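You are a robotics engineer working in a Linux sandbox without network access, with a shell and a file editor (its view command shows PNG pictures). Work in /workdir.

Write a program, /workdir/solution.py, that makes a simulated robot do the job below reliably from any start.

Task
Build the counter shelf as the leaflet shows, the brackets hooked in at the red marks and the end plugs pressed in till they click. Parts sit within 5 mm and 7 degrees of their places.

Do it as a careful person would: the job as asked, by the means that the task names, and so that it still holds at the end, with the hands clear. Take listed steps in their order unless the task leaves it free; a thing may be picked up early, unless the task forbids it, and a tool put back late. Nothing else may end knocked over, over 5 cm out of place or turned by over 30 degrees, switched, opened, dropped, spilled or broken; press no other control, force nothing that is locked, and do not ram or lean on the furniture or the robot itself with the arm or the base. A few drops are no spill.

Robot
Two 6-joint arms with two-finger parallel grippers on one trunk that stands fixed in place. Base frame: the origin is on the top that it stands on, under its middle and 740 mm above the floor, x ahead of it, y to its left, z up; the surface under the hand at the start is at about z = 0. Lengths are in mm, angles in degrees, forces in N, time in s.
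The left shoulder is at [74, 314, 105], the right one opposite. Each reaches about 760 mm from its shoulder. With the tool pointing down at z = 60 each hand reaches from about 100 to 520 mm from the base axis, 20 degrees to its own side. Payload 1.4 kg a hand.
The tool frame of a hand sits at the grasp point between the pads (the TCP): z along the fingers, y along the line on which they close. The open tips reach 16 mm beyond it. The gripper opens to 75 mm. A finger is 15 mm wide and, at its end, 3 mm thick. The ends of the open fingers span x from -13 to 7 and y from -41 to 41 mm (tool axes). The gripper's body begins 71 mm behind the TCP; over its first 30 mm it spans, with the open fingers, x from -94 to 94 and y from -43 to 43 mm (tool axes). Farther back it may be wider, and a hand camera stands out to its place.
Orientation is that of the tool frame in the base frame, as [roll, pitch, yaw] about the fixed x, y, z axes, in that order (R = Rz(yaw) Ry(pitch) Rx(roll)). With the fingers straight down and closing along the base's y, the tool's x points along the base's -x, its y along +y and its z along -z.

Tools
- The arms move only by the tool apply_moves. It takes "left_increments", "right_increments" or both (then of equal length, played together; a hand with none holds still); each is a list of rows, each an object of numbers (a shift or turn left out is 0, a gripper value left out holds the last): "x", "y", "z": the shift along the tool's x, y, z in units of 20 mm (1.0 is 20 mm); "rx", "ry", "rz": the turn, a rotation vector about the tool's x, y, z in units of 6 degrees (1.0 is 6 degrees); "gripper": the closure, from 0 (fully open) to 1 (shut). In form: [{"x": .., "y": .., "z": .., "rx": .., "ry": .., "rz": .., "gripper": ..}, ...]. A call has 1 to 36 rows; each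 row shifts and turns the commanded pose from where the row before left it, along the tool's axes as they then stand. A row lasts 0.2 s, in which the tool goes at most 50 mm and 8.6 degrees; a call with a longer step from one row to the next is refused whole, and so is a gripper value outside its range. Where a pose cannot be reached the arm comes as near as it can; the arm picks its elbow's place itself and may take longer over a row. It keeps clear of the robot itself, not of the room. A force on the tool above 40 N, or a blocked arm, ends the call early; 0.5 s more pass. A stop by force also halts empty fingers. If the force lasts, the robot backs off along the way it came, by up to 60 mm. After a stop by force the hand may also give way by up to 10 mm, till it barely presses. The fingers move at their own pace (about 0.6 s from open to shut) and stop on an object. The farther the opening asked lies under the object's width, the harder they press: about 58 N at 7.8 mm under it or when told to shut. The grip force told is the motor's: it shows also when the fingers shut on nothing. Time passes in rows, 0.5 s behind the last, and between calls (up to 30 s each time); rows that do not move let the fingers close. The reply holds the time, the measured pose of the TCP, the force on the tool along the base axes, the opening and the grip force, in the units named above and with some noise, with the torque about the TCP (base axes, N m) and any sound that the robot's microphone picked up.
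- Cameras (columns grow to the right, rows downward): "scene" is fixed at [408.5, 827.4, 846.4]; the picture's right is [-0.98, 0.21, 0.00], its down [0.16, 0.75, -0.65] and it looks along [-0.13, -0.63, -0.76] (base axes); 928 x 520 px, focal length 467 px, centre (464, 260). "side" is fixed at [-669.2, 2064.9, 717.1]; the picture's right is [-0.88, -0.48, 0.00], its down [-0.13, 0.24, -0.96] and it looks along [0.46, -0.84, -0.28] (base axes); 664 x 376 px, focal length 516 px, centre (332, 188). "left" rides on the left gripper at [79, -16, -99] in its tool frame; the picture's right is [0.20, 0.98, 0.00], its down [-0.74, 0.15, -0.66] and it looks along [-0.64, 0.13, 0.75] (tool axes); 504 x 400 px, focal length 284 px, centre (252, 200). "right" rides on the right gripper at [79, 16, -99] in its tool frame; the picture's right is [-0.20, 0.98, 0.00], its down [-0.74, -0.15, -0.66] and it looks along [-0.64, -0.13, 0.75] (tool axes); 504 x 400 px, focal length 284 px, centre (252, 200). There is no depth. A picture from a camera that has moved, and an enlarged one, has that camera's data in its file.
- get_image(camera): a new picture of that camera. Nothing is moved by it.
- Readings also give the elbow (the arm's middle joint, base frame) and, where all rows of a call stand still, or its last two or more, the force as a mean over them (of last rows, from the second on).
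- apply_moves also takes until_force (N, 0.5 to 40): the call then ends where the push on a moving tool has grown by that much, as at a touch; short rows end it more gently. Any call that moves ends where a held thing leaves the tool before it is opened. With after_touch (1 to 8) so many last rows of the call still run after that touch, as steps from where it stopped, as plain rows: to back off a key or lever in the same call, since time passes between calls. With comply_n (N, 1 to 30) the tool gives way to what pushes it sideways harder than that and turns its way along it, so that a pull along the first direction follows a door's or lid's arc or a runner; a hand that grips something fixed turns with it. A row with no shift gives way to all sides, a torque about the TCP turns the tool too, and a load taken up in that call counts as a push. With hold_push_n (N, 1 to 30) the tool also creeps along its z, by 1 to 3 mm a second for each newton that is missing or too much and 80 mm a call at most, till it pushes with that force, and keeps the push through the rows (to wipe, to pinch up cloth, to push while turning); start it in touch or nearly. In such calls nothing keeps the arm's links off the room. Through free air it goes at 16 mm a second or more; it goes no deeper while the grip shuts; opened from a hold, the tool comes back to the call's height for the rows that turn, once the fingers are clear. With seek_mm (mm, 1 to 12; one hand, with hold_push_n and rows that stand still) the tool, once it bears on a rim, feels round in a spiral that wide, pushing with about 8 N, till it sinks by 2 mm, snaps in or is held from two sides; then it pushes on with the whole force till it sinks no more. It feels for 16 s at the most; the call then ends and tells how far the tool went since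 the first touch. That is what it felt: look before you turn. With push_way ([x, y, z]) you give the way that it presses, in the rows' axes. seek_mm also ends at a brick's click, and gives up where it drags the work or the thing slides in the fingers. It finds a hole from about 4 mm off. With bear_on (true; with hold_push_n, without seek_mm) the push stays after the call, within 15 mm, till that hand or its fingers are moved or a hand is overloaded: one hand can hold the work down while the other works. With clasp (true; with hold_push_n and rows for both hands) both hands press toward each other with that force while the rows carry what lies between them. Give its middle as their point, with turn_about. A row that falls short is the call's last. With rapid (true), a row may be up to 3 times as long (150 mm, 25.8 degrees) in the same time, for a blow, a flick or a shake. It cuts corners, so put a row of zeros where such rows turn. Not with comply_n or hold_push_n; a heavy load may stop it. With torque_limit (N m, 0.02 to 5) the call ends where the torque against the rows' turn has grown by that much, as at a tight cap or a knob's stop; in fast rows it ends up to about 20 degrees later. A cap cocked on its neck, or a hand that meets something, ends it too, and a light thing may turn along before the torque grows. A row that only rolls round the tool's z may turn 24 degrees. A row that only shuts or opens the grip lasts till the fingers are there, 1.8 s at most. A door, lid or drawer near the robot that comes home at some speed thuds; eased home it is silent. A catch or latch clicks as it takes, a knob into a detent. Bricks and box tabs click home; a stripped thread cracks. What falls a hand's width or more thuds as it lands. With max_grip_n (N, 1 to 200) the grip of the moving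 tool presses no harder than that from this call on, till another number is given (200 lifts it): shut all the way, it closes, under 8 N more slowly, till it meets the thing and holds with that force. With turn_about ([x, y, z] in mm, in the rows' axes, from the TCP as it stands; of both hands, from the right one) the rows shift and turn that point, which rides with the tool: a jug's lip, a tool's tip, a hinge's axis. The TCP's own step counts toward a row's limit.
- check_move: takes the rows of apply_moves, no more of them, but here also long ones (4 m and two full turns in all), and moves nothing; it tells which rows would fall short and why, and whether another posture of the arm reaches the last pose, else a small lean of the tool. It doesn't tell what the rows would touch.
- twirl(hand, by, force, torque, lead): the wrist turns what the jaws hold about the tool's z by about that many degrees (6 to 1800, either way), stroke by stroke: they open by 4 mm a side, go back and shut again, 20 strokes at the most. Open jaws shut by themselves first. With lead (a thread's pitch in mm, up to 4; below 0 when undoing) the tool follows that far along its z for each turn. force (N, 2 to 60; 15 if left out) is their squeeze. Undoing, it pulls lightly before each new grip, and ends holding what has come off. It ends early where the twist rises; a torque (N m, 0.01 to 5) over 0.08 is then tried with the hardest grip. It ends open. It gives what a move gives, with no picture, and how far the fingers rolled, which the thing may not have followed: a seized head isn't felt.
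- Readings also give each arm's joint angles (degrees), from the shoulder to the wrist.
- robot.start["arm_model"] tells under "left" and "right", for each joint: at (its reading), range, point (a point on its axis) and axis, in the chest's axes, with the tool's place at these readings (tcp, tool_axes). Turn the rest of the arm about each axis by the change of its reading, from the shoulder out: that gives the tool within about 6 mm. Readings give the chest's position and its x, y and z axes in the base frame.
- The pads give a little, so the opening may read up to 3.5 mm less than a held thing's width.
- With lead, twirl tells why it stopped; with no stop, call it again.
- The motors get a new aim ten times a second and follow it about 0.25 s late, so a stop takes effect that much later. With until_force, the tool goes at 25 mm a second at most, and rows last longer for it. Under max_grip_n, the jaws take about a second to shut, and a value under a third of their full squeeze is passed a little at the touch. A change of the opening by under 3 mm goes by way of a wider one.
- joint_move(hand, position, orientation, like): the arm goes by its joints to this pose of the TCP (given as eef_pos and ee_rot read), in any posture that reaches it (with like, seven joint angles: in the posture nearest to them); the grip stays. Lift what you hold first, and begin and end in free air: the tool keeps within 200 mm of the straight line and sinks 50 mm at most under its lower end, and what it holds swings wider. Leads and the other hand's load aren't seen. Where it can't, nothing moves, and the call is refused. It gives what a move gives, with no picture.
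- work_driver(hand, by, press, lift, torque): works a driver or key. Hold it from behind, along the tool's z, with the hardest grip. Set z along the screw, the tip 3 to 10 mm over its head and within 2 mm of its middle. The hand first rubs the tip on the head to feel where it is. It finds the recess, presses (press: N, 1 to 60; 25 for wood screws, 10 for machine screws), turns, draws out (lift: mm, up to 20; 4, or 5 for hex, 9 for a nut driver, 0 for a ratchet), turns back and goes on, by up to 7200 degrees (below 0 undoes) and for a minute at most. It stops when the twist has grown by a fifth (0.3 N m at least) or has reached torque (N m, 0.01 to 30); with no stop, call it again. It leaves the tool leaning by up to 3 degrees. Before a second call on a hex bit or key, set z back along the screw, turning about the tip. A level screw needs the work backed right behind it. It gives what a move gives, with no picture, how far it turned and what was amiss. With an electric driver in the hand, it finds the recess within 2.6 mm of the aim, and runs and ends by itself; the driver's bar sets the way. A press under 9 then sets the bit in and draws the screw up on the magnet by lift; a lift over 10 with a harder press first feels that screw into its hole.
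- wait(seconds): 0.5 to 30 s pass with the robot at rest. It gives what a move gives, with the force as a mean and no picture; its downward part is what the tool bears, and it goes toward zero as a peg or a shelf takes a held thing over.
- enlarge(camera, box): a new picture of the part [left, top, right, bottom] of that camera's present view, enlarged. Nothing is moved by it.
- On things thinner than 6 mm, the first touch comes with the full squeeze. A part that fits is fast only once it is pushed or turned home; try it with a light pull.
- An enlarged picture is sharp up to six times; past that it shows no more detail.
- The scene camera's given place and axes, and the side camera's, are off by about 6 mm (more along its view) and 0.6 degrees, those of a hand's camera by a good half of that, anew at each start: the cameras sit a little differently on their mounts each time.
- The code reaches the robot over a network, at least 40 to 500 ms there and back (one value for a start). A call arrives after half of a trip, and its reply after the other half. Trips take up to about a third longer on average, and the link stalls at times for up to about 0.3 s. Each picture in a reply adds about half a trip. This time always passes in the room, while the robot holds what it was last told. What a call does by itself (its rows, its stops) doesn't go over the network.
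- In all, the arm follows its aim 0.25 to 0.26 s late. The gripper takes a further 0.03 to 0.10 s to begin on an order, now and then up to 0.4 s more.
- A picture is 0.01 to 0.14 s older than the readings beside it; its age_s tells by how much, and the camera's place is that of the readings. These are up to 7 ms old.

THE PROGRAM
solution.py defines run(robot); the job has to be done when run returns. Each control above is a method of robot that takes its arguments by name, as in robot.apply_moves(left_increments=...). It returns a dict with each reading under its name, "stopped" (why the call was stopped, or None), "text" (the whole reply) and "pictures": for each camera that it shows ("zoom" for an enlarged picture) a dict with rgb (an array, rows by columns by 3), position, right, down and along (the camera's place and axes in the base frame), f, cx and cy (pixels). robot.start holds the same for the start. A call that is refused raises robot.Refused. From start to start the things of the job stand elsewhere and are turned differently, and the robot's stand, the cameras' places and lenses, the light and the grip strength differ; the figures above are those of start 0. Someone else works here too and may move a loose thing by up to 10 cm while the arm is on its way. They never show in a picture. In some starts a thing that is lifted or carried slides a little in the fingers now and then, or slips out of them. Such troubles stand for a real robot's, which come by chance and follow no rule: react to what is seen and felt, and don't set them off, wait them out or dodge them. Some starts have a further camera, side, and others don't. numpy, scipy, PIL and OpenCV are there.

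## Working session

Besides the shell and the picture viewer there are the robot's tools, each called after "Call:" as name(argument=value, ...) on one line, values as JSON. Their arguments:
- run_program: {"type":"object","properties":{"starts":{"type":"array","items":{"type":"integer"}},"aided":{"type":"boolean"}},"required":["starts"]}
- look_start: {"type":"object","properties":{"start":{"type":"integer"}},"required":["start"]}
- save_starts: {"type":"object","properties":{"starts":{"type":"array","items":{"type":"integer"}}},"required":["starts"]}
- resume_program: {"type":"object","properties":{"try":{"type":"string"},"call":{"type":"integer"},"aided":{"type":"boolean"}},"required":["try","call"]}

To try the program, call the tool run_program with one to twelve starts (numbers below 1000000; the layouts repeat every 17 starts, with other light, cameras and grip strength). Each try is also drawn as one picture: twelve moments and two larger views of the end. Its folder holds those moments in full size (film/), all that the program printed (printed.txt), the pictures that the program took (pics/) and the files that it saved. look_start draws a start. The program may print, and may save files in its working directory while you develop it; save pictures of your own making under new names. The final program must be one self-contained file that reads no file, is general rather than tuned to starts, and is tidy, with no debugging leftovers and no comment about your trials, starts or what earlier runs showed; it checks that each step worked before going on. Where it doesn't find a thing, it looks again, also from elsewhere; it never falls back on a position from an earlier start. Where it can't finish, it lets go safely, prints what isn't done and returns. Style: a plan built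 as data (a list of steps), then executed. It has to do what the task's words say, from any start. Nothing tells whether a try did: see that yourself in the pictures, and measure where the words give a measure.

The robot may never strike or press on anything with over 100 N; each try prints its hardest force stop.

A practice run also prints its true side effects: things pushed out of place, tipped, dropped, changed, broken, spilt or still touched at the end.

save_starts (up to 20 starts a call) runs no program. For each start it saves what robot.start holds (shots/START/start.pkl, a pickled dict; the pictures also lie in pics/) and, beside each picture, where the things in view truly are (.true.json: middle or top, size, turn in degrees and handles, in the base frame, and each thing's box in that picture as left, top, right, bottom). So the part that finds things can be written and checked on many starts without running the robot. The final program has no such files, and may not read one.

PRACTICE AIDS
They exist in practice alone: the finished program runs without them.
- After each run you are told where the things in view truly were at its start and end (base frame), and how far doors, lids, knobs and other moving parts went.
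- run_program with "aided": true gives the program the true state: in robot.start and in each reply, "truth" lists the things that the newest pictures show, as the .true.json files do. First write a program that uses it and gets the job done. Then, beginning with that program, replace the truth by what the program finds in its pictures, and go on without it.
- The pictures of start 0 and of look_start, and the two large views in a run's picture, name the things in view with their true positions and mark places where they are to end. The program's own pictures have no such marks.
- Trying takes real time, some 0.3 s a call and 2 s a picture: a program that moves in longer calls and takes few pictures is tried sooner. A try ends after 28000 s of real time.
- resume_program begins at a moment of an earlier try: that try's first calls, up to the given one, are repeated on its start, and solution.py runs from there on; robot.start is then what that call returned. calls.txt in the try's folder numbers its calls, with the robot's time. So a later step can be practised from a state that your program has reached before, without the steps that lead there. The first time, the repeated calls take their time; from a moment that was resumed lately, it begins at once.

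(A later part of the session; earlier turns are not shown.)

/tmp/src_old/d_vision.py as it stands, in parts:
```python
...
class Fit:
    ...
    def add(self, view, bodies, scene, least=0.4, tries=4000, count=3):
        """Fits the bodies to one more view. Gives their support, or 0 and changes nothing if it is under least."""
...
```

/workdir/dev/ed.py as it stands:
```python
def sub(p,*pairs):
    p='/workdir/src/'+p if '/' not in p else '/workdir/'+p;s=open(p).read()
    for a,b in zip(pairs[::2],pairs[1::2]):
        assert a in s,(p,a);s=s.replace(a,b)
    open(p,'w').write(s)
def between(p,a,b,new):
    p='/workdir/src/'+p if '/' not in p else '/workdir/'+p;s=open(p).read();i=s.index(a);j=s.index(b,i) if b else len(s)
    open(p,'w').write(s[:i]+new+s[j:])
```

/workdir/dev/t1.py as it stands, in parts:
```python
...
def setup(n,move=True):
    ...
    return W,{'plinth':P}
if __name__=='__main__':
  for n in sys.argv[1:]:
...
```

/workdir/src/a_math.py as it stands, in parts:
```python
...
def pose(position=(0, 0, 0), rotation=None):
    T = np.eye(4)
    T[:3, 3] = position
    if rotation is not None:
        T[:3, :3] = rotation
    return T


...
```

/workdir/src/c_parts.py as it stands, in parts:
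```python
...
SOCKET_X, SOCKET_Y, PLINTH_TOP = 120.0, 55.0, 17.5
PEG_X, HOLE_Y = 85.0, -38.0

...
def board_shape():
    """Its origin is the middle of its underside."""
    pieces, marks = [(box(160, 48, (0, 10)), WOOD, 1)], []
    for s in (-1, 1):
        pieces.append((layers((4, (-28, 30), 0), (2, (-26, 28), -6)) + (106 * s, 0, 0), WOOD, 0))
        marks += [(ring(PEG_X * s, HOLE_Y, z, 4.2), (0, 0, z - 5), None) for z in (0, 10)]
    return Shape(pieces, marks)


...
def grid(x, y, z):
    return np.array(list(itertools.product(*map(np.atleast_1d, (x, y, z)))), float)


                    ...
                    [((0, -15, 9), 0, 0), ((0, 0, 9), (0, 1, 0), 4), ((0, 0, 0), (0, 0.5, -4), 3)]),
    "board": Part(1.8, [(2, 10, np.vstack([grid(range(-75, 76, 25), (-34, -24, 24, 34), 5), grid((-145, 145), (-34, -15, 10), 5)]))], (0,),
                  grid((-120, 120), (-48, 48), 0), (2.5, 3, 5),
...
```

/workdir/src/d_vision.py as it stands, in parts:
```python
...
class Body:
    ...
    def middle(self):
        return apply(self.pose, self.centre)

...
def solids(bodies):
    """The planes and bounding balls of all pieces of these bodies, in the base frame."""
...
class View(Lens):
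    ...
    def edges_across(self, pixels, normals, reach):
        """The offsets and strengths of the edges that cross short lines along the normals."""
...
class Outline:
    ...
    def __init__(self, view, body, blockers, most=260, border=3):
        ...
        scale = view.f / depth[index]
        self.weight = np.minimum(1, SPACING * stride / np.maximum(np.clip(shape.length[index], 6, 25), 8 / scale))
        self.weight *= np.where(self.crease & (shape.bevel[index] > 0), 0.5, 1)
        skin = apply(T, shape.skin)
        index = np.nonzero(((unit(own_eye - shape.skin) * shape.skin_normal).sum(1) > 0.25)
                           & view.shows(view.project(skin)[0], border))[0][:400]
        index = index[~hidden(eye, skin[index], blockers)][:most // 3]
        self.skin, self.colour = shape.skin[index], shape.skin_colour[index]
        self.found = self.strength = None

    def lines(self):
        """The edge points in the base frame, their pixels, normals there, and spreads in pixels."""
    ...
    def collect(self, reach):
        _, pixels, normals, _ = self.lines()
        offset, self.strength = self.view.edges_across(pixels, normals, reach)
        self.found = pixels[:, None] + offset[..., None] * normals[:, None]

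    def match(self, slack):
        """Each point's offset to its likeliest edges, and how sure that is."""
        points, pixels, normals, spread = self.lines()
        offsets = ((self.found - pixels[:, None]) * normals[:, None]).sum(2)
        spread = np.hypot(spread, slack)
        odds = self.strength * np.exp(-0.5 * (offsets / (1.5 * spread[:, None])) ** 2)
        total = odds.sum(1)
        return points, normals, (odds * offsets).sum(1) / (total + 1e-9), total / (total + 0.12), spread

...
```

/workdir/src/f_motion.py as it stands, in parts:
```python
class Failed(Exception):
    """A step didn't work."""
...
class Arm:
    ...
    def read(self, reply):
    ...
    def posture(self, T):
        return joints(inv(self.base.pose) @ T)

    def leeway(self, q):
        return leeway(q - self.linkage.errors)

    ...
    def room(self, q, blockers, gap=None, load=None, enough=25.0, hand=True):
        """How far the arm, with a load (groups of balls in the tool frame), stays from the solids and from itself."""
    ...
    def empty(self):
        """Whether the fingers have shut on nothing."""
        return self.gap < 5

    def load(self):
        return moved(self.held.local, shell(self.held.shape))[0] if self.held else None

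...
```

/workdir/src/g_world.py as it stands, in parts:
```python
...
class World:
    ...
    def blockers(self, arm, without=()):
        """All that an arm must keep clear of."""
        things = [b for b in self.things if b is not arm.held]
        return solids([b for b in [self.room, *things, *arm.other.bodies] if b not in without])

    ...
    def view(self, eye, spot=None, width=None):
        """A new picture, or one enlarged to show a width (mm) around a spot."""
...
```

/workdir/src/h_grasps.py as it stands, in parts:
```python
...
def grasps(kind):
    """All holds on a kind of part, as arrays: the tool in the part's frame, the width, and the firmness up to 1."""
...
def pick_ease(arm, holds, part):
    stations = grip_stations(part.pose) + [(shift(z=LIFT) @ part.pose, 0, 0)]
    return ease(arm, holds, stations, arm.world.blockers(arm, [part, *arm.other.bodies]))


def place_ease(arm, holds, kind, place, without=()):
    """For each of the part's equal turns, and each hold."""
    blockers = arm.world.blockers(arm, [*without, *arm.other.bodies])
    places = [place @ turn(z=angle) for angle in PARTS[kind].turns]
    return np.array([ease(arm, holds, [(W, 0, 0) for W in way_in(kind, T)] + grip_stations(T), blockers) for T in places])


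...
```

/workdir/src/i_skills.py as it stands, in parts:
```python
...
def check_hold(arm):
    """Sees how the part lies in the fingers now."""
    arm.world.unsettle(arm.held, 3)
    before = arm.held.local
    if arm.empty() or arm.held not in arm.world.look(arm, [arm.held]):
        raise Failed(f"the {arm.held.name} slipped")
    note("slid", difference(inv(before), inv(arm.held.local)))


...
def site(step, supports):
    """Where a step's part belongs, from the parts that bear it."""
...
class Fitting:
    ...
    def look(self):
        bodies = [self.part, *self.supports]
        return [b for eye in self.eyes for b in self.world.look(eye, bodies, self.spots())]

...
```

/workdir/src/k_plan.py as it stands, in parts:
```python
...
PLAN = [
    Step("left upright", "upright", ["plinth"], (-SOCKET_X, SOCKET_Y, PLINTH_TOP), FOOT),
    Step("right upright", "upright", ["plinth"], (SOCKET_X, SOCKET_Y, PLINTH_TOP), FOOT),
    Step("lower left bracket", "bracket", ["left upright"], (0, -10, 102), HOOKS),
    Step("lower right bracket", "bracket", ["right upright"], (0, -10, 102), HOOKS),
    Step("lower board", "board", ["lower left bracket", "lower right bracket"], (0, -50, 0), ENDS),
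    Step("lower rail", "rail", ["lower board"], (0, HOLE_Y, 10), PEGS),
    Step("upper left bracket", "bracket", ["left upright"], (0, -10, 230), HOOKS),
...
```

View /workdir/v/m.png

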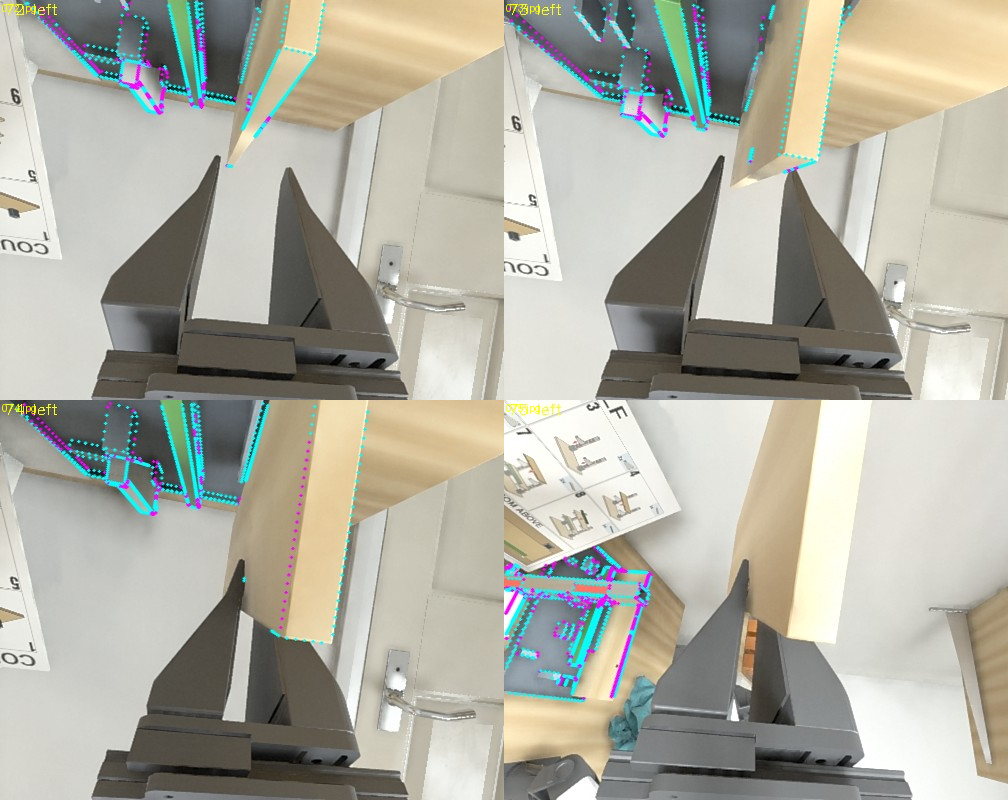

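```bash
cd /workdir; export OMP_NUM_THREADS=1; python3 dev/face.py 023 "72,boa,0,160,-55,0,-15,25" "73,boa,1,-48,125,170,-15,25" "74,boa,1,-48,110,170,-15,25"; cat dev/params.json | head -c 1500
```

```text
{"upright": {"w": 13.188655919248005, "d": 10.042185663160076, "ch": 3.0607214036464248, "cw": 11.514488440608663, "cd": 8.472572391530194, "s0": 62.120489931370855, "sl": 17.91155412001707, "pitch": 32, "si": 3.308732860760937, "so": 7.715339458520491, "ri": 8.08487207350282, "rb": 10, "wall": 2.4, "L": 280}, "bracket": {"w": 6.721067678395286, "L": 106.0533445094692, "H": 48.028050636563314, "tip": 13.844350906702173, "flat": 11.822878005208153, "lip": 5.88537662244604, "lh": 6.011778480467147, "ht": 2.005790077720385, "hn": 7.891106063105793, "hg": 3.776165243035854, "hd": 9.48988609636694, "hb": 13.787236332985454, "hi": 4.278041874518538, "pitch": 32}, "plinth": {"X": 170, "Y": 84.81284711730682, "t": 17.04607644837255, "sx": 120.22039578650434, "sy": 55.11288534290261, "ow": 18.50781998245074, "od": 15.328074278124346, "iw": 14.428070525816866, "id": 11.451757465280318, "H": 68.25977257588225, "c": 1.0822799888114023, "cz": 2.5318419593457526, "bev": 1}, "board": {"X": 160, "Y": 48.005256100617274, "t": 9.423365641869331, "cx": 106.23204002090304, "cw": 4.60795912586867, "y0": -23.180535377750605, "y1": 39.54897577749826, "ch": 6.452391612833774, "cc": 3.6073317057975087, "hx": 84.88310558986126, "hy": -38.329639707936785, "hr": 4.273538606930339, "bev": 0.5}, "rail": {"X": 120, "Y": 6.085071725322015, "H": 20.11667408191065, "px": 85.0, "pr": 3.2, "pl": 8.0, "pc": 4.5, "pt": 1.5, "bev": 1}, "plug": {"X": 12.71048441071257, "Y": 9.674970324243326, "H": 14.55729325815415
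```

View /workdir/v/m.png

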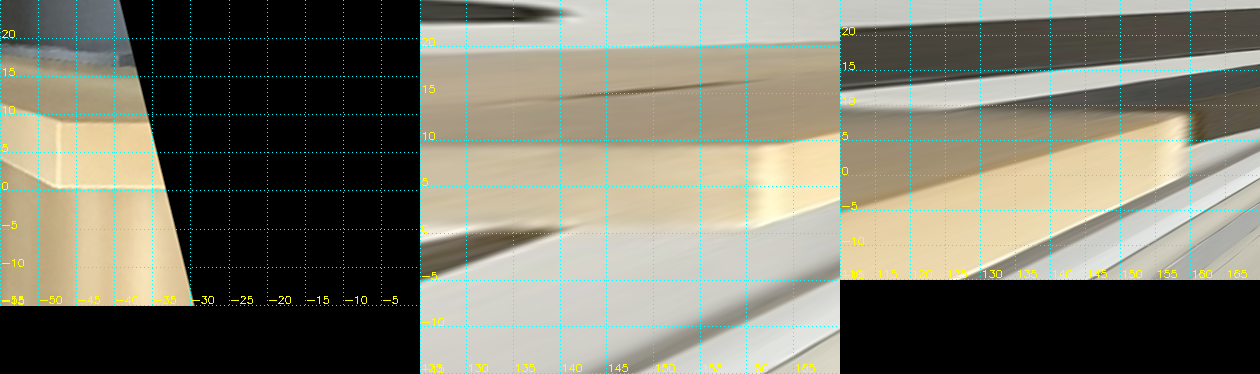

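```bash
cd /workdir; export OMP_NUM_THREADS=1; python3 - <<'E'
exec(open('/workdir/dev/ed.py').read())
sub('c_parts.py','(box(160, 48, (0, 10)), WOOD, 1)','(box(160, 48, (0, BOARD)), WOOD, 0.5)','(0, 0, z - 5), None) for z in (0, 10)','(0, 0, z - 5), None) for z in (0, BOARD)','PEG_X, HOLE_Y = 85.0, -38.0','PEG_X, HOLE_Y, BOARD = 85.0, -38.0, 9.2',
'[(2, 10, np.vstack([grid(range(-75, 76, 25), (-34, -24, 24, 34), 5), grid((-145, 145), (-34, -15, 10), 5)]))]','[(2, BOARD, np.vstack([grid(range(-75, 76, 25), (-34, -24, 24, 34), 4.6), grid((-145, 145), (-34, -15, 10), 4.6)]))]')
sub('k_plan.py','(0, HOLE_Y, 10)','(0, HOLE_Y, BOARD)')
sub('d_vision.py','''        self.found = self.strength = None
''','''        self.found = self.strength = None
        self.near = float(np.clip(np.median(scale) / 2.5, 1, 2.5)) if len(scale) else 1.0
''','self.view.edges_across(pixels, normals, reach)','self.view.edges_across(pixels, normals, int(reach * self.near))','np.hypot(spread, slack)','np.hypot(spread, slack * self.near)')
sub('i_skills.py','''    if arm.empty() or arm.held not in arm.world.look(arm, [arm.held]):
        raise Failed(f"the {arm.held.name} slipped")
''','''    if arm.empty():
        raise Failed(f"the {arm.held.name} slipped out")
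    arm.world.look(arm, [arm.held])
''')
E
cat > dev/t7.py <<'E'
exec(open('/workdir/dev/t1.py').read().split("if __name")[0])
for n in sys.argv[1:]:
    W,built=setup(int(n));out=f'{n:3}'
    for b in W.things:
        if b.name in('plug','bracket','rail'):
            e=[pick_ease(a,grasps(b.name),b) for a in W.arms]
            if max(x.max() for x in e)<.6 or b.name=='plug': out+=f' {b.name[:2]}{b.middle.round().astype(int)}'+'/'.join(f'{(x>0).sum()},{x.max():.1f}' for x in e)
    out+='\n     '
    for step in PLAN:
        sup=[built[k] for k in step.on];place=site(step,sup)
        e=[place_ease(a,grasps(step.kind),step.kind,place).max(0) for a in W.arms];out+=f' {step.kind[:2]}'+'/'.join(f'{(x>0).sum()},{x.max():.1f}'.replace('0.','.') for x in e)
        part=([b for b in W.things if b.name==step.kind and b not in built.values()] or [W.add(step.kind,place,(1,1))])[0];part.pose=place;built[step.name]=part
    print(out)
E
python3 dev/t7.py 7 0 1 2 5 6 8 13 15 16
```

```text
7   br[ 353 -127    7]0,0.0/0,0.0 pl[147 396  12]148,1.0/0,0.0 pl[ 244 -308   20]7,0.7/72,0.9
      up36,1.0/39,1.0 up28,1.0/49,1.0 br94,1.0/137,1.0 br154,1.0/107,1.0 bo40,1.0/51,1.0 ra104,.8/92,.8 br92,1.0/29,.9 br68,1.0/94,1.0 bo84,1.0/92,1.0 ra20,.8/26,.8 pl64,.9/0,.0 pl12,.6/70,.9
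0   ra[344 556  14]0,0.0/0,0.0 pl[115 515  12]219,1.0/0,0.0 pl[ 81 -97  12]204,1.0/169,1.0
      up24,1.0/25,1.0 up32,1.0/41,1.0 br62,1.0/0,.0 br137,1.0/142,1.0 bo11,.8/63,1.0 ra114,.8/66,.8 br62,1.0/3,.8 br92,1.0/88,1.0 bo69,1.0/111,1.0 ra0,.0/28,.8 pl76,.9/0,.0 pl64,.9/156,.9
1   br[576 446   7]0,0.0/0,0.0 pl[384 586  12]68,1.0/0,0.0 pl[ 376 -422   12]0,0.0/128,1.0
      up36,1.0/38,1.0 up29,1.0/49,1.0 br90,1.0/131,1.0 br157,1.0/108,1.0 bo37,1.0/52,1.0 ra106,.8/92,.8 br92,1.0/26,.9 br71,1.0/94,1.0 bo84,1.0/96,1.0 ra20,.7/26,.8 pl64,.9/0,.0 pl24,.7/80,.9
2   pl[297 581  12]188,1.0/0,0.0 pl[ 104 -189   12]49,1.0/73,1.0
      up36,1.0/38,1.0 up29,1.0/49,1.0 br90,1.0/131,1.0 br157,1.0/108,1.0 bo37,1.0/52,1.0 ra106,.8/92,.8 br92,1.0/26,.9 br71,1.0/94,1.0 bo84,1.0/96,1.0 ra20,.7/26,.8 pl64,.9/0,.0 pl24,.7/80,.9
5   br[581 406  13]0,0.0/0,0.0 br[ 586 -236    7]0,0.0/0,0.0 pl[250 447  20]40,0.9/0,0.0 pl[ 353 -413   12]0,0.0/118,1.0
      up36,1.0/38,1.0 up29,1.0/48,1.0 br90,1.0/130,1.0 br158,1.0/107,1.0 bo39,1.0/53,1.0 ra106,.8/92,.8 br93,1.0/25,.9 br73,1.0/94,1.0 bo87,1.0/100,1.0 ra20,.7/26,.8 pl64,.9/0,.0 pl24,.7/90,.9
6   br[603 403   7]0,0.0/0,0.0 pl[322 540  12]50,1.0/0,0.0 pl[ 264 -310   20]3,0.4/27,0.7
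      up36,1.0/38,1.0 up29,1.0/49,1.0 br90,1.0/131,1.0 br157,1.0/108,1.0 bo37,1.0/52,1.0 ra106,.8/92,.8 br92,1.0/26,.9 br71,1.0/94,1.0 bo84,1.0/96,1.0 ra20,.7/26,.8 pl64,.9/0,.0 pl24,.7/80,.9
8   br[346 461  21]0,0.0/0,0.0 pl[203 539  12]98,1.0/0,0.0 pl[ 264 -387   14]0,0.0/64,0.9
      up36,1.0/38,1.0 up27,1.0/48,1.0 br96,1.0/137,1.0 br156,1.0/109,1.0 bo36,1.0/51,1.0 ra104,.8/94,.8 br93,1.0/27,.9 br62,1.0/92,1.0 bo79,1.0/88,1.0 ra20,.8/26,.8 pl64,.9/0,.0 pl18,.6/70,.9
13  pl[144 246  12]0,0.0/66,1.0 pl[ 204 -517   12]0,0.0/156,1.0
      up44,1.0/40,1.0 up26,1.0/47,1.0 br94,1.0/147,1.0 br152,1.0/94,1.0 bo51,1.0/47,1.0 ra98,.8/96,.8 br95,1.0/42,1.0 br48,1.0/92,1.0 bo97,1.0/89,1.0 ra26,.8/26,.8 pl64,.9/0,.0 pl0,.0/64,.9
15  pl[224 343  20]17,0.7/0,0.0 pl[ 163 -499   12]0,0.0/83,1.0
      up42,1.0/46,1.0 up31,1.0/44,1.0 br143,1.0/150,1.0 br154,1.0/145,1.0 bo11,.8/9,.8 ra106,.8/106,.8 br50,1.0/8,.8 br9,.8/48,1.0 bo48,1.0/41,1.0 ra30,.8/30,.8 pl64,.9/24,.9 pl24,.9/64,.9
16  pl[174 346  12]0,0.0/12,0.7 pl[ 172 -402   12]0,0.0/114,0.9
      up44,1.0/40,1.0 up26,1.0/48,1.0 br97,1.0/147,1.0 br151,1.0/98,1.0 bo49,1.0/47,1.0 ra98,.8/98,.8 br92,1.0/41,1.0 br48,1.0/92,1.0 bo94,1.0/89,1.0 ra26,.8/26,.8 pl64,.9/0,.0 pl0,.0/64,.9
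```

```bash
cd /workdir; export OMP_NUM_THREADS=1; cat > dev/t8.py <<'E'
exec(open('/workdir/dev/t1.py').read().split("if __name")[0])
W,built=setup(7)
for step in PLAN:
    sup=[built[k] for k in step.on];place=site(step,sup);H=grasps(step.kind)
    if step.kind=='plug':
        for a in W.arms:
            e=place_ease(a,H,step.kind,place)[0];k=np.nonzero(e>0)[0]
            print(step.name,a.name,sorted({(H.width[i],round(np.degrees(np.arcsin(-H.pose[i,2,2]))),'camup' if H.pose[i,2,0]>0 else 'camdn',round(e[i],1)) for i in k}).__str__().replace('np.float64',''))
    part=([b for b in W.things if b.name==step.kind and b not in built.values()])[-1];part.pose=place;built[step.name]=part
W,built=setup(7);b=[b for b in W.things if b.name=='bracket' and b.odd][0];H=grasps('bracket');k=H.width==48;print(k.sum(),b.pose)
T=b.pose@H.pose[k];dn=T[:,2,2]<-.9;print(dn.sum(),T[dn][:,:3,3][:8]);a=W.arms[1];q=a.posture(T[dn]);print(a.leeway(q));print(a.room(q,W.blockers(a,[b]),70),a.room(q,solids([W.room]),70))
E
python3 dev/t8.py
```

```text
left plug left [((25.8), 20, 'camdn', (0.6)), ((25.8), 20, 'camdn', (0.7)), ((25.8), 30, 'camdn', (0.7)), ((25.8), 30, 'camdn', (0.8)), ((25.8), 30, 'camdn', (0.9)), ((25.8), 40, 'camdn', (0.7)), ((25.8), 40, 'camdn', (0.8))]
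left plug right []
right plug left [((19.8), 30, 'camdn', (0.4)), ((19.8), 30, 'camdn', (0.5)), ((25.8), 20, 'camdn', (0.3)), ((25.8), 20, 'camdn', (0.4)), ((25.8), 20, 'camdn', (0.5)), ((25.8), 20, 'camdn', (0.6))]
right plug right [((19.8), 10, 'camdn', (0.4)), ((19.8), 10, 'camdn', (0.5)), ((19.8), 10, 'camdn', (0.6)), ((25.8), 20, 'camdn', (0.6)), ((25.8), 20, 'camdn', (0.7)), ((25.8), 30, 'camdn', (0.7)), ((25.8), 30, 'camdn', (0.8)), ((25.8), 30, 'camdn', (0.9)), ((25.8), 40, 'camdn', (0.6)), ((25.8), 40, 'camdn', (0.7))]Traceback (most recent call last):
  File "/workdir/dev/t8.py", line 10, in <module>
    W,built=setup(7);b=[b for b in W.things if b.name=='bracket' and b.odd][0];H=grasps('bracket');k=H.width==48;print(k.sum(),b.pose)
                                                                     ^^^^^
AttributeError: 'Body' object has no attribute 'odd'
```

```bash
cd /workdir; export OMP_NUM_THREADS=1; cat > dev/t8.py <<'E'
exec(open('/workdir/dev/t1.py').read().split("if __name")[0])
W,built=setup(7);b=[b for b in W.things if b.name=='bracket' and b.middle[2]<10][0];H=grasps('bracket');k=H.width==48;print(k.sum(),b.pose)
T=b.pose@H.pose[k];dn=T[:,2,2]<-.95;print(dn.sum(),T[dn][:,:3,3][:8]);a=W.arms[1];q=a.posture(T[dn]);print(a.leeway(q));print(a.room(q,W.blockers(a,[b]),70),a.room(q,solids([W.room]),70))
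print([(t['name'],t['centre'],t['yaw'],t['tilt']) for n in range(17) if n!=10 for t in json.load(open(f'shots/truth{n}.json')) if t['name'] in('hook bracket','front rail') and t['tilt']>1])
E
python3 dev/t8.py
```

```text
499 [[  -0.      1.     -0.05  400.17]
 [  -0.     -0.05   -1.   -150.33]
 [  -1.      0.      0.      7.  ]
 [   0.      0.      0.      1.  ]]
60 [[ 394.35 -126.02   21.  ]
 [ 394.35 -126.02   21.  ]
 [ 393.31 -125.97   20.91]
 [ 393.31 -125.97   20.91]
 [ 395.39 -126.07   20.91]
 [ 395.39 -126.07   20.91]
 [ 397.34 -126.17   21.  ]
 [ 397.34 -126.17   21.  ]]
[-28.88  24.57 -26.23  36.97 -32.04  11.6  -29.17  24.2  -26.56  36.73 -32.28  11.06 -28.88  24.97 -26.23  37.38 -32.04  12.   -29.16  24.6  -26.56  37.14
 -32.28  11.46 -28.87  26.16 -26.22  38.62 -32.03  13.16 -29.15  25.79 -26.55  38.37 -32.27  12.63 -28.86  27.34 -26.21  39.84 -32.02  14.31 -29.15  26.97
 -26.54  39.59 -32.27  13.78 -28.86  27.73 -26.21  40.25 -32.02  14.69 -29.14  27.36 -26.53  39.99 -32.26  14.16]
[-12.76 -34.63 -12.83 -17.96 -12.84 -48.74 -12.91 -37.31 -10.66 -20.64 -12.99 -51.41 -12.76 -35.53 -12.83 -18.86 -12.84 -49.64 -12.91 -38.21  -9.95 -21.54
 -12.99 -52.31 -12.83 -38.23 -12.83 -21.56 -12.57 -52.33 -12.98 -40.91 -11.95 -24.24 -12.76 -53.97 -12.83 -40.93 -12.83 -24.26 -11.2  -52.14 -12.98 -43.6
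 -12.9  -26.93 -12.82 -54.82 -12.83 -41.83 -12.83 -25.16 -11.44 -53.04 -12.98 -44.24 -12.9  -27.83 -12.82 -55.05] [  5.     5.     3.94   6.37   6.37   3.94   5.     5.     3.94   6.37   6.37   3.94   3.     3.     1.94   4.37   4.37   1.94   3.     3.     1.94   4.37
   4.37   1.94  -3.    -3.    -4.06  -1.63  -1.63  -4.06  -3.    -3.    -4.06  -1.63  -1.63  -4.06  -9.    -9.   -10.06  -7.63  -7.63 -10.06  -9.    -9.
 -10.06  -7.63  -7.63 -10.06 -11.   -11.   -12.06  -9.63  -9.63 -12.06 -11.   -11.   -12.06  -9.63  -9.63 -12.06]
[('front rail', [344.0, 556.0, 14.0], -177.0, 90), ('hook bracket', [576.0, 446.0, 7.0], -23.0, 90), ('hook bracket', [303.0, -238.0, 33.0], 74.0, 4), ('hook bracket', [484.0, -243.0, 21.0], 90.0, 20), ('hook bracket', [449.0, -288.0, 32.0], 82.0, 5), ('front rail', [354.0, -467.0, 6.0], 171.0, 90), ('hook bracket', [581.0, 406.0, 13.0], -177.0, 20), ('hook bracket', [586.0, -236.0, 7.0], 7.0, 90), ('hook bracket', [603.0, 403.0, 7.0], 4.0, 90), ('front rail', [467.0, -417.0, 6.0], -173.0, 90), ('hook bracket', [353.0, -127.0, 7.0], -30.0, 90), ('hook bracket', [346.0, 461.0, 21.0], 89.0, 20), ('front rail', [441.0, 586.0, 6.0], 18.0, 90), ('front rail', [378.0, -384.0, 6.0], -161.0, 90), ('front rail', [441.0, 489.0, 6.0], 178.0, 90), ('front rail', [421.0, -410.0, 19.0], 172.0, 90), ('hook bracket', [333.0, 331.0, 13.0], -94.0, 20), ('front rail', [342.0, 485.0, 6.0], 153.0, 90)]
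```

```bash
cd /workdir && wc -l src/*.py dev/*.py && ls runs | tail -5
```

```text
   105 src/a_math.py
   100 src/b_shapes.py
   110 src/c_parts.py
   403 src/d_vision.py
   185 src/e_arm.py
   264 src/f_motion.py
   155 src/g_world.py
   165 src/h_grasps.py
   200 src/i_skills.py
    51 src/k_plan.py
    15 dev/asm1.py
     3 dev/build.py
    23 dev/cal.py
     8 dev/ed.py
    14 dev/face.py
    29 dev/fake.py
    14 dev/fric.py
    70 dev/h.py
    96 dev/kin.py
     4 dev/lagc.py
    46 dev/lib.py
    13 dev/mont.py
    46 dev/parts0.py
    89 dev/pfit.py
    30 dev/pfit2.py
    20 dev/rect.py
    40 dev/reg.py
    22 dev/t1.py
    34 dev/t2.py
    10 dev/t3.py
     4 dev/t4.py
     7 dev/t5.py
    17 dev/t6.py
    13 dev/t7.py
     4 dev/t8.py
    12 dev/world0.py
    17 dev/zero.py
  2438 total
020_start7
021_start24
021_start7
022_start7
023_start7
```

```bash
cd /workdir && cat src/a_math.py src/b_shapes.py src/c_parts.py
```

```text
import collections
import contextlib
import copy
import functools
import itertools

import cv2
import numpy as np
from scipy.spatial import ConvexHull
from scipy.spatial.transform import Rotation


# ---------------------------------------------------------------------------
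# Poses (4 x 4 matrices; mm and degrees)
# ---------------------------------------------------------------------------

def rot(vector):
    """The rotation matrix of a rotation vector."""
    return cv2.Rodrigues(np.radians(np.asarray(vector, float)))[0]


def rotvec(matrix):
    return np.degrees(Rotation.from_matrix(matrix[..., :3, :3]).as_rotvec())


def pose(position=(0, 0, 0), rotation=None):
    T = np.eye(4)
    T[:3, 3] = position
    if rotation is not None:
        T[:3, :3] = rotation
    return T


def shift(x=0.0, y=0.0, z=0.0):
    return pose((x, y, z))


def turn(x=0.0, y=0.0, z=0.0):
    """Turns about the fixed x, y and z axes, in that order."""
    return pose(rotation=rot((0, 0, z)) @ rot((0, y, 0)) @ rot((x, 0, 0)))


def inv(T):
    return pose(-T[:3, :3].T @ T[:3, 3], T[:3, :3].T)


def apply(T, points):
    return np.asarray(points, float) @ T[:3, :3].T + T[:3, 3]


def norm(v):
    return np.linalg.norm(v, axis=-1)


def unit(v):
    v = np.asarray(v, float)
    return v / (norm(v)[..., None] + 1e-12)


def frame(position, z, y):
    """The pose (or poses) with this z axis, and the y axis as near to y as can be."""
    z = unit(z)
    x = unit(np.cross(y, z))
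    T = np.tile(np.eye(4), (*x.shape[:-1], 1, 1))
    T[..., :3, 0], T[..., :3, 1], T[..., :3, 2], T[..., :3, 3] = x, np.cross(z, x), z, position
    return T


def nudged(T, twist, pivot):
    """T turned by twist[3:] about the pivot and shifted by twist[:3]."""
    R = rot(twist[3:])
    return pose(pivot + twist[:3] - R @ pivot, R) @ T


def difference(A, B, point=(0, 0, 0)):
    """The shift of a point of A, and the turn, that bring A to B."""
    return np.r_[apply(B, point) - apply(A, point), rotvec(B[:3, :3] @ A[:3, :3].T)]


def blend(A, B, share):
    return nudged(A, share * difference(A, B), A[:3, 3])


def screws(T):
    """For shifts along and turns about a frame's axes: the shift at the base's origin, and the turn (6 x 6)."""
    S = np.zeros((6, 6))
    S[:3, :3] = S[3:, 3:] = T[:3, :3]
    S[:3, 3:] = np.radians(np.cross(T[:3, 3], T[:3, :3].T)).T
    return S


def sway(points):
    """How points move with a screw (points x 3 x 6)."""
    turned = np.radians(np.cross(np.eye(3), points[:, None])).transpose(0, 2, 1)
    return np.concatenate([np.broadcast_to(np.eye(3), turned.shape), turned], 2)


def heading(T, axis=0):
    return np.degrees(np.arctan2(T[1, axis], T[0, axis]))


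def wrap(angle):
    return (angle + 180) % 360 - 180


# ---------------------------------------------------------------------------
# Shapes: unions of convex pieces, with their edges and colours
# ---------------------------------------------------------------------------

GREY, WOOD, RED, GREEN = range(4)
PLANES = 10
SPACING = 1.5


def box(x, y, z):
    """A box from its three ranges; a single number is a half width."""
    return np.array(list(itertools.product(*[(-r, r) if np.isscalar(r) else r for r in (x, y, z)])), float)


def layers(*levels):
    """The convex piece through rectangles (x, y, height)."""
    return np.vstack([box(x, y, (z, z))[::2] for x, y, z in levels])


def prism(x, outline):
    """The convex piece with this outline in y and z, over a range of x."""
    return np.array([(a, y, z) for a in x for y, z in outline], float)


def ring(x, y, z, radius, corners=8):
    a = (np.arange(corners) + 0.5) * 2 * np.pi / corners
    return np.column_stack([x + radius * np.cos(a), y + radius * np.sin(a), np.full(corners, z)])


def patch(x, y, z):
    """The outline of a rectangle; one of its three ranges is (v, v)."""
    corners = np.unique(box(x, y, z), axis=0)
    return corners[[0, 1, 3, 2]]


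class Shape:
    """pieces: (corners, colour, bevel); marks: (outline, normal, colour inside or None)."""

    def __init__(self, pieces, marks=(), creased=True):
        self.creased = creased
        self.corners = np.vstack([p[0] for p in pieces])
        self.centre = (self.corners.min(0) + self.corners.max(0)) / 2
        self.radius = norm(self.corners - self.centre).max()
        hulls = [ConvexHull(p[0]) for p in pieces]
        planes = [h.equations[np.unique(h.equations.round(4), axis=0, return_index=True)[1]] for h in hulls]
        self.planes = np.array([p[np.arange(PLANES) % len(p)] for p in planes])
        self.balls = np.array([[*p[0].mean(0), norm(p[0] - p[0].mean(0)).max()] for p in pieces])
        self._sample_edges(pieces, hulls, marks)
        self._sample_faces(pieces, hulls, marks)

    def depth(self, points):
        """How far the points lie outside; never more than the true distance."""
        return (points @ self.planes[:, :, :3].transpose(0, 2, 1) + self.planes[:, None, :, 3]).max(2).min(0)

    def _sample_edges(self, pieces, hulls, marks):
        edges = []
        for (corners, _, bevel), hull in zip(pieces, hulls):
            for face, others in enumerate(hull.neighbors):
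                for corner, other in enumerate(others):
                    n1, n2 = hull.equations[[face, other], :3]
                    if face < other and n1 @ n2 < 0.999:
                        a, b = corners[np.delete(hull.simplices[face], corner)]
                        edges.append((a, b, n1, n2, bevel, False))
        for outline, normal, _ in marks:
            edges += [(a, b, unit(normal), unit(normal), 0, True) for a, b in zip(outline, np.roll(outline, 1, 0))]
        rows = []
        for number, (a, b, n1, n2, bevel, marked) in enumerate(edges):
            length = norm(b - a)
            count = max(1, int((length - 2 * bevel) / SPACING))
            at = (bevel + (np.arange(count) + 0.5) / count * (length - 2 * bevel)) / length
            same = [*unit(b - a), *n1, *n2, bevel, marked, number, length]
            rows.append(np.column_stack([a + at[:, None] * (b - a), np.tile(same, (count, 1))]))
        rows = np.vstack(rows)
        point, way, n1 = rows[:, :3], rows[:, 3:6], rows[:, 6:9]
        inside = sum(self.depth(point + 0.12 * (np.cos(a) * n1 + np.sin(a) * np.cross(way, n1))) < 0
                     for a in (np.arange(24) + 0.5) * np.pi / 12)
        rows = rows[(rows[:, 13] > 0) | ((inside != 12) & (inside < 23))]
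        self.point, self.way, self.n1, self.n2 = (rows[:, k:k + 3] for k in (0, 3, 6, 9))
        self.bevel, self.edge, self.length = rows[:, 12], rows[:, 14].astype(int), rows[:, 15]

    def _sample_faces(self, pieces, hulls, marks):
        random = np.random.default_rng(0)
        rows = []
        for (corners, colour, _), hull in zip(pieces, hulls):
            a, b, c = corners[hull.simplices].transpose(1, 0, 2)
            area = norm(np.cross(b - a, c - a))
            count = int(np.clip(hull.area / 12, 20, 500))
            face = random.choice(len(area), count, p=area / area.sum())
            mix = random.dirichlet((1.5, 1.5, 1.5), count)
            point = np.einsum("ij,ijk->ik", mix, corners[hull.simplices[face]])
            rows.append(np.column_stack([point, hull.equations[face, :3], np.full(count, colour)]))
        rows = np.vstack(rows)
        rows = rows[self.depth(rows[:, :3] + 0.3 * rows[:, 3:6]) > 0]
        for outline, _, colour in marks:
            if colour is not None:
                rows[((rows[:, :3] > outline.min(0) - 0.3) & (rows[:, :3] < outline.max(0) + 0.3)).all(1), 6] = colour
        rows = rows[random.permutation(len(rows))]
        self.skin, self.skin_normal, self.skin_colour = rows[:, :3], rows[:, 3:6], rows[:, 6].astype(int)


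# ---------------------------------------------------------------------------
# The kit. In the finished shelf x runs along it, y to its back and z up
# ---------------------------------------------------------------------------

SOCKET_X, SOCKET_Y, PLINTH_TOP = 120.0, 55.0, 17.5
PEG_X, HOLE_Y, BOARD = 85.0, -38.0, 9.2


def plinth_shape():
    pieces, marks = [(box(170, 85, (0, PLINTH_TOP)), WOOD, 1)], []
    for x in (-SOCKET_X, SOCKET_X):
        socket = layers((18.5, 15.35, PLINTH_TOP), (18.5, 15.35, 66.1), (17.4, 14.25, 68.6))
        pieces.append((socket + (x, SOCKET_Y, 0), GREY, 0))
        marks.append((patch(14.4, 11.4, (68.6, 68.6)) + (x, SOCKET_Y, 0), (0, 0, 1), None))
    return Shape(pieces, marks)


def upright_shape():
    """Its origin is the middle of its foot."""
    marks = [(patch(10.6, 7.6, (280, 280)), (0, 0, 1), None)]
    for s in (-1, 1):
        marks += [(patch((3.3 * s, 7.7 * s), (-10, -10), (z, z + 18)), (0, -1, 0), None) for z in range(62, 223, 32)]
        for z in (62, 190):
            marks += [(patch((8.1 * s, 13.1 * s), (-10, -10), (z, z + 50)), (0, -1, 0), RED),
                      (patch((13.1 * s, 13.1 * s), (-10, 4), (z, z + 50)), (s, 0, 0), RED)]
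    return Shape([(layers((11.5, 8.5, 0), (13.1, 10, 3), (13.1, 10, 280)), GREY, 0)], marks)


def bracket_shape():
    """Its origin is the top of its heel."""
    pieces = [(prism((-6.8, 6.8), [(0, 0), (0, -48), (-12, -48), (-106, -14), (-106, 0)]), GREY, 0),
              (box(6.8, (-106, -100), (0, 6)), GREY, 0)]
    hook = [(3.7, -2), (8, -2), (9.5, -3.5), (9.5, -12.4), (8, -13.9), (5.2, -13.9), (3.7, -12.4)]
    for z, x in itertools.product((0, -32), ((4.2, 6.8), (-6.8, -4.2))):
        pieces += [(box(x, (0, 3.7), (z - 8, z - 2)), GREY, 0), (prism(x, hook) + (0, 0, z), GREY, 0)]
    return Shape(pieces)


def board_shape():
    """Its origin is the middle of its underside."""
    pieces, marks = [(box(160, 48, (0, BOARD)), WOOD, 0.5)], []
    for s in (-1, 1):
        pieces.append((layers((4, (-28, 30), 0), (2, (-26, 28), -6)) + (106 * s, 0, 0), WOOD, 0))
        marks += [(ring(PEG_X * s, HOLE_Y, z, 4.2), (0, 0, z - 5), None) for z in (0, BOARD)]
    return Shape(pieces, marks)


def rail_shape():
    """Its origin is the middle of its underside."""
    pieces = [(box(120, 6, (0, 20)), GREEN, 1)]
    for x in (-PEG_X, PEG_X):
        pieces += [(np.vstack([ring(x, 0, 0, 3.2, 6), ring(x, 0, -4.5, 3.2, 6)]), GREEN, 0),
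                   (np.vstack([ring(x, 0, -4.5, 3.2, 6), ring(x, 0, -8, 1.5, 6)]), GREEN, 0)]
    return Shape(pieces)


def plug_shape():
    """Its origin is the middle of its head's underside."""
    return Shape([(box(12.9, 9.9, (0, 14)), GREY, 1.5), (layers((9.5, 6.5, 0), (9.5, 6.5, -8), (8.3, 5.3, -10)), GREY, 0)])


def tray_shape(side):
    """Its y runs away from the robot; side is 1 for the left tray and -1 for the right one."""
    boxes = [box(110, 170, (0, 8))]
    for s in (-1, 1):
        boxes += [box((107 * s, 110 * s), 170, (8, 15)), box(107, (167 * s, 170 * s), (8, 15)),
                  box((25 + 3.6 * s, 25 + 7.4 * s), (-80, 120), (8, 18)), box((-95, -61), (95 * s, 105 * s), (8, 18)),
                  box((78 + 5.5 * s, 78 + 9.3 * s), 60, (8, 30))]
        boxes += [box((-25 + 7.2 * s, -25 + 11 * s), (y - 53, y - 23), (8, 28)) for y in (0, 155)]
    boxes += [box((-34, -16), (y - 136, y - 124), (8, 41)) for y in (0, 155)]
    return Shape([(corners * (-side, 1, 1), GREY, 0.7) for corners in boxes])


def leaflet_shape():
    return Shape([(prism((-210, 210), [(-96.5, 0), (96.5, 0), (39, 265), (37, 265)]), GREY, 0)])


SHAPES = {"plinth": plinth_shape(), "upright": upright_shape(), "bracket": bracket_shape(), "board": board_shape(),
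          "rail": rail_shape(), "plug": plug_shape(), "left tray": tray_shape(1), "right tray": tray_shape(-1),
          "leaflet": leaflet_shape()}


FIXTURES = ("plinth", "left tray", "right tray", "leaflet")


def grid(x, y, z):
    return np.array(list(itertools.product(*map(np.atleast_1d, (x, y, z)))), float)


# weight: N; grips: (axis to close along, width, points for the pads); turns: about z, those that leave it the same;
# keys: the points that must line up, to within slack; way: its offsets from its place, from free air on,
# each with the push (N) at its end and how near to it the keys must come
Part = collections.namedtuple("Part", "weight grips turns keys slack way")
PARTS = {
    "upright": Part(2.2, [(0, 26.2, grid(0, 0, range(80, 221, 20))), (1, 20, grid(0, 0, range(80, 221, 35)))], (0,),
                    grid((-13, 13), 0, (0, 30)), (1.5, 1.5, 7),
                    [((0, 0, 62), 0, 0), ((0, 0, 38), (0, 0, -0.5), 8), ((0, 0, 0), (0, 0, -4), 3.5)]),
    "bracket": Part(0.7, [(0, 13.6, grid(0, range(-96, -5, 10), (-6, -13))), (2, 48, grid((-8, -6, 0, 6, 8), (-7, -4), -24))], (0,),
                    grid(0, 9, (-8, -40)), (0.7, 3, 1.8),
                    [((0, -15, 9), 0, 0), ((0, 0, 9), (0, 1, 0), 4), ((0, 0, 0), (0, 0.5, -4), 3)]),
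    "board": Part(1.8, [(2, BOARD, np.vstack([grid(range(-75, 76, 25), (-34, -24, 24, 34), 4.6), grid((-145, 145), (-34, -15, 10), 4.6)]))], (0,),
                  grid((-120, 120), (-48, 48), 0), (2.5, 3, 5),
                  [((0, -7, 17), 0, 0), ((0, 0, 15), (0, 0.7, 0), 7), ((0, 0, 0), (0, 0.3, -2.5), 3.5)]),
    "rail": Part(0.5, [(1, 12, grid(range(-60, 61, 20), 0, (12, 15))), (2, 20, grid(range(-50, 51, 25), (-8, -6, 0, 6, 8), 10))], (0, 180),
                 grid((-PEG_X, PEG_X), 0, -8), (1.3, 1.3, 3.5),
                 [((0, 0, 14), 0, 0), ((0, 0, 0), (0, 0, -3), 2.5)]),
    "plug": Part(0.1, [(0, 25.8, grid(0, (-3, 0, 3), (7, 10, 13, 15))), (1, 19.8, grid((-4, 0, 4), 0, (7, 10, 13, 15)))], (0, 180),
                 grid((-8, 8), 0, -10), (1.1, 1.1, 3),
                 [((0, 0, 15), 0, 0), ((0, 0, 2), (0, 0, -2), 4)]),
}
```

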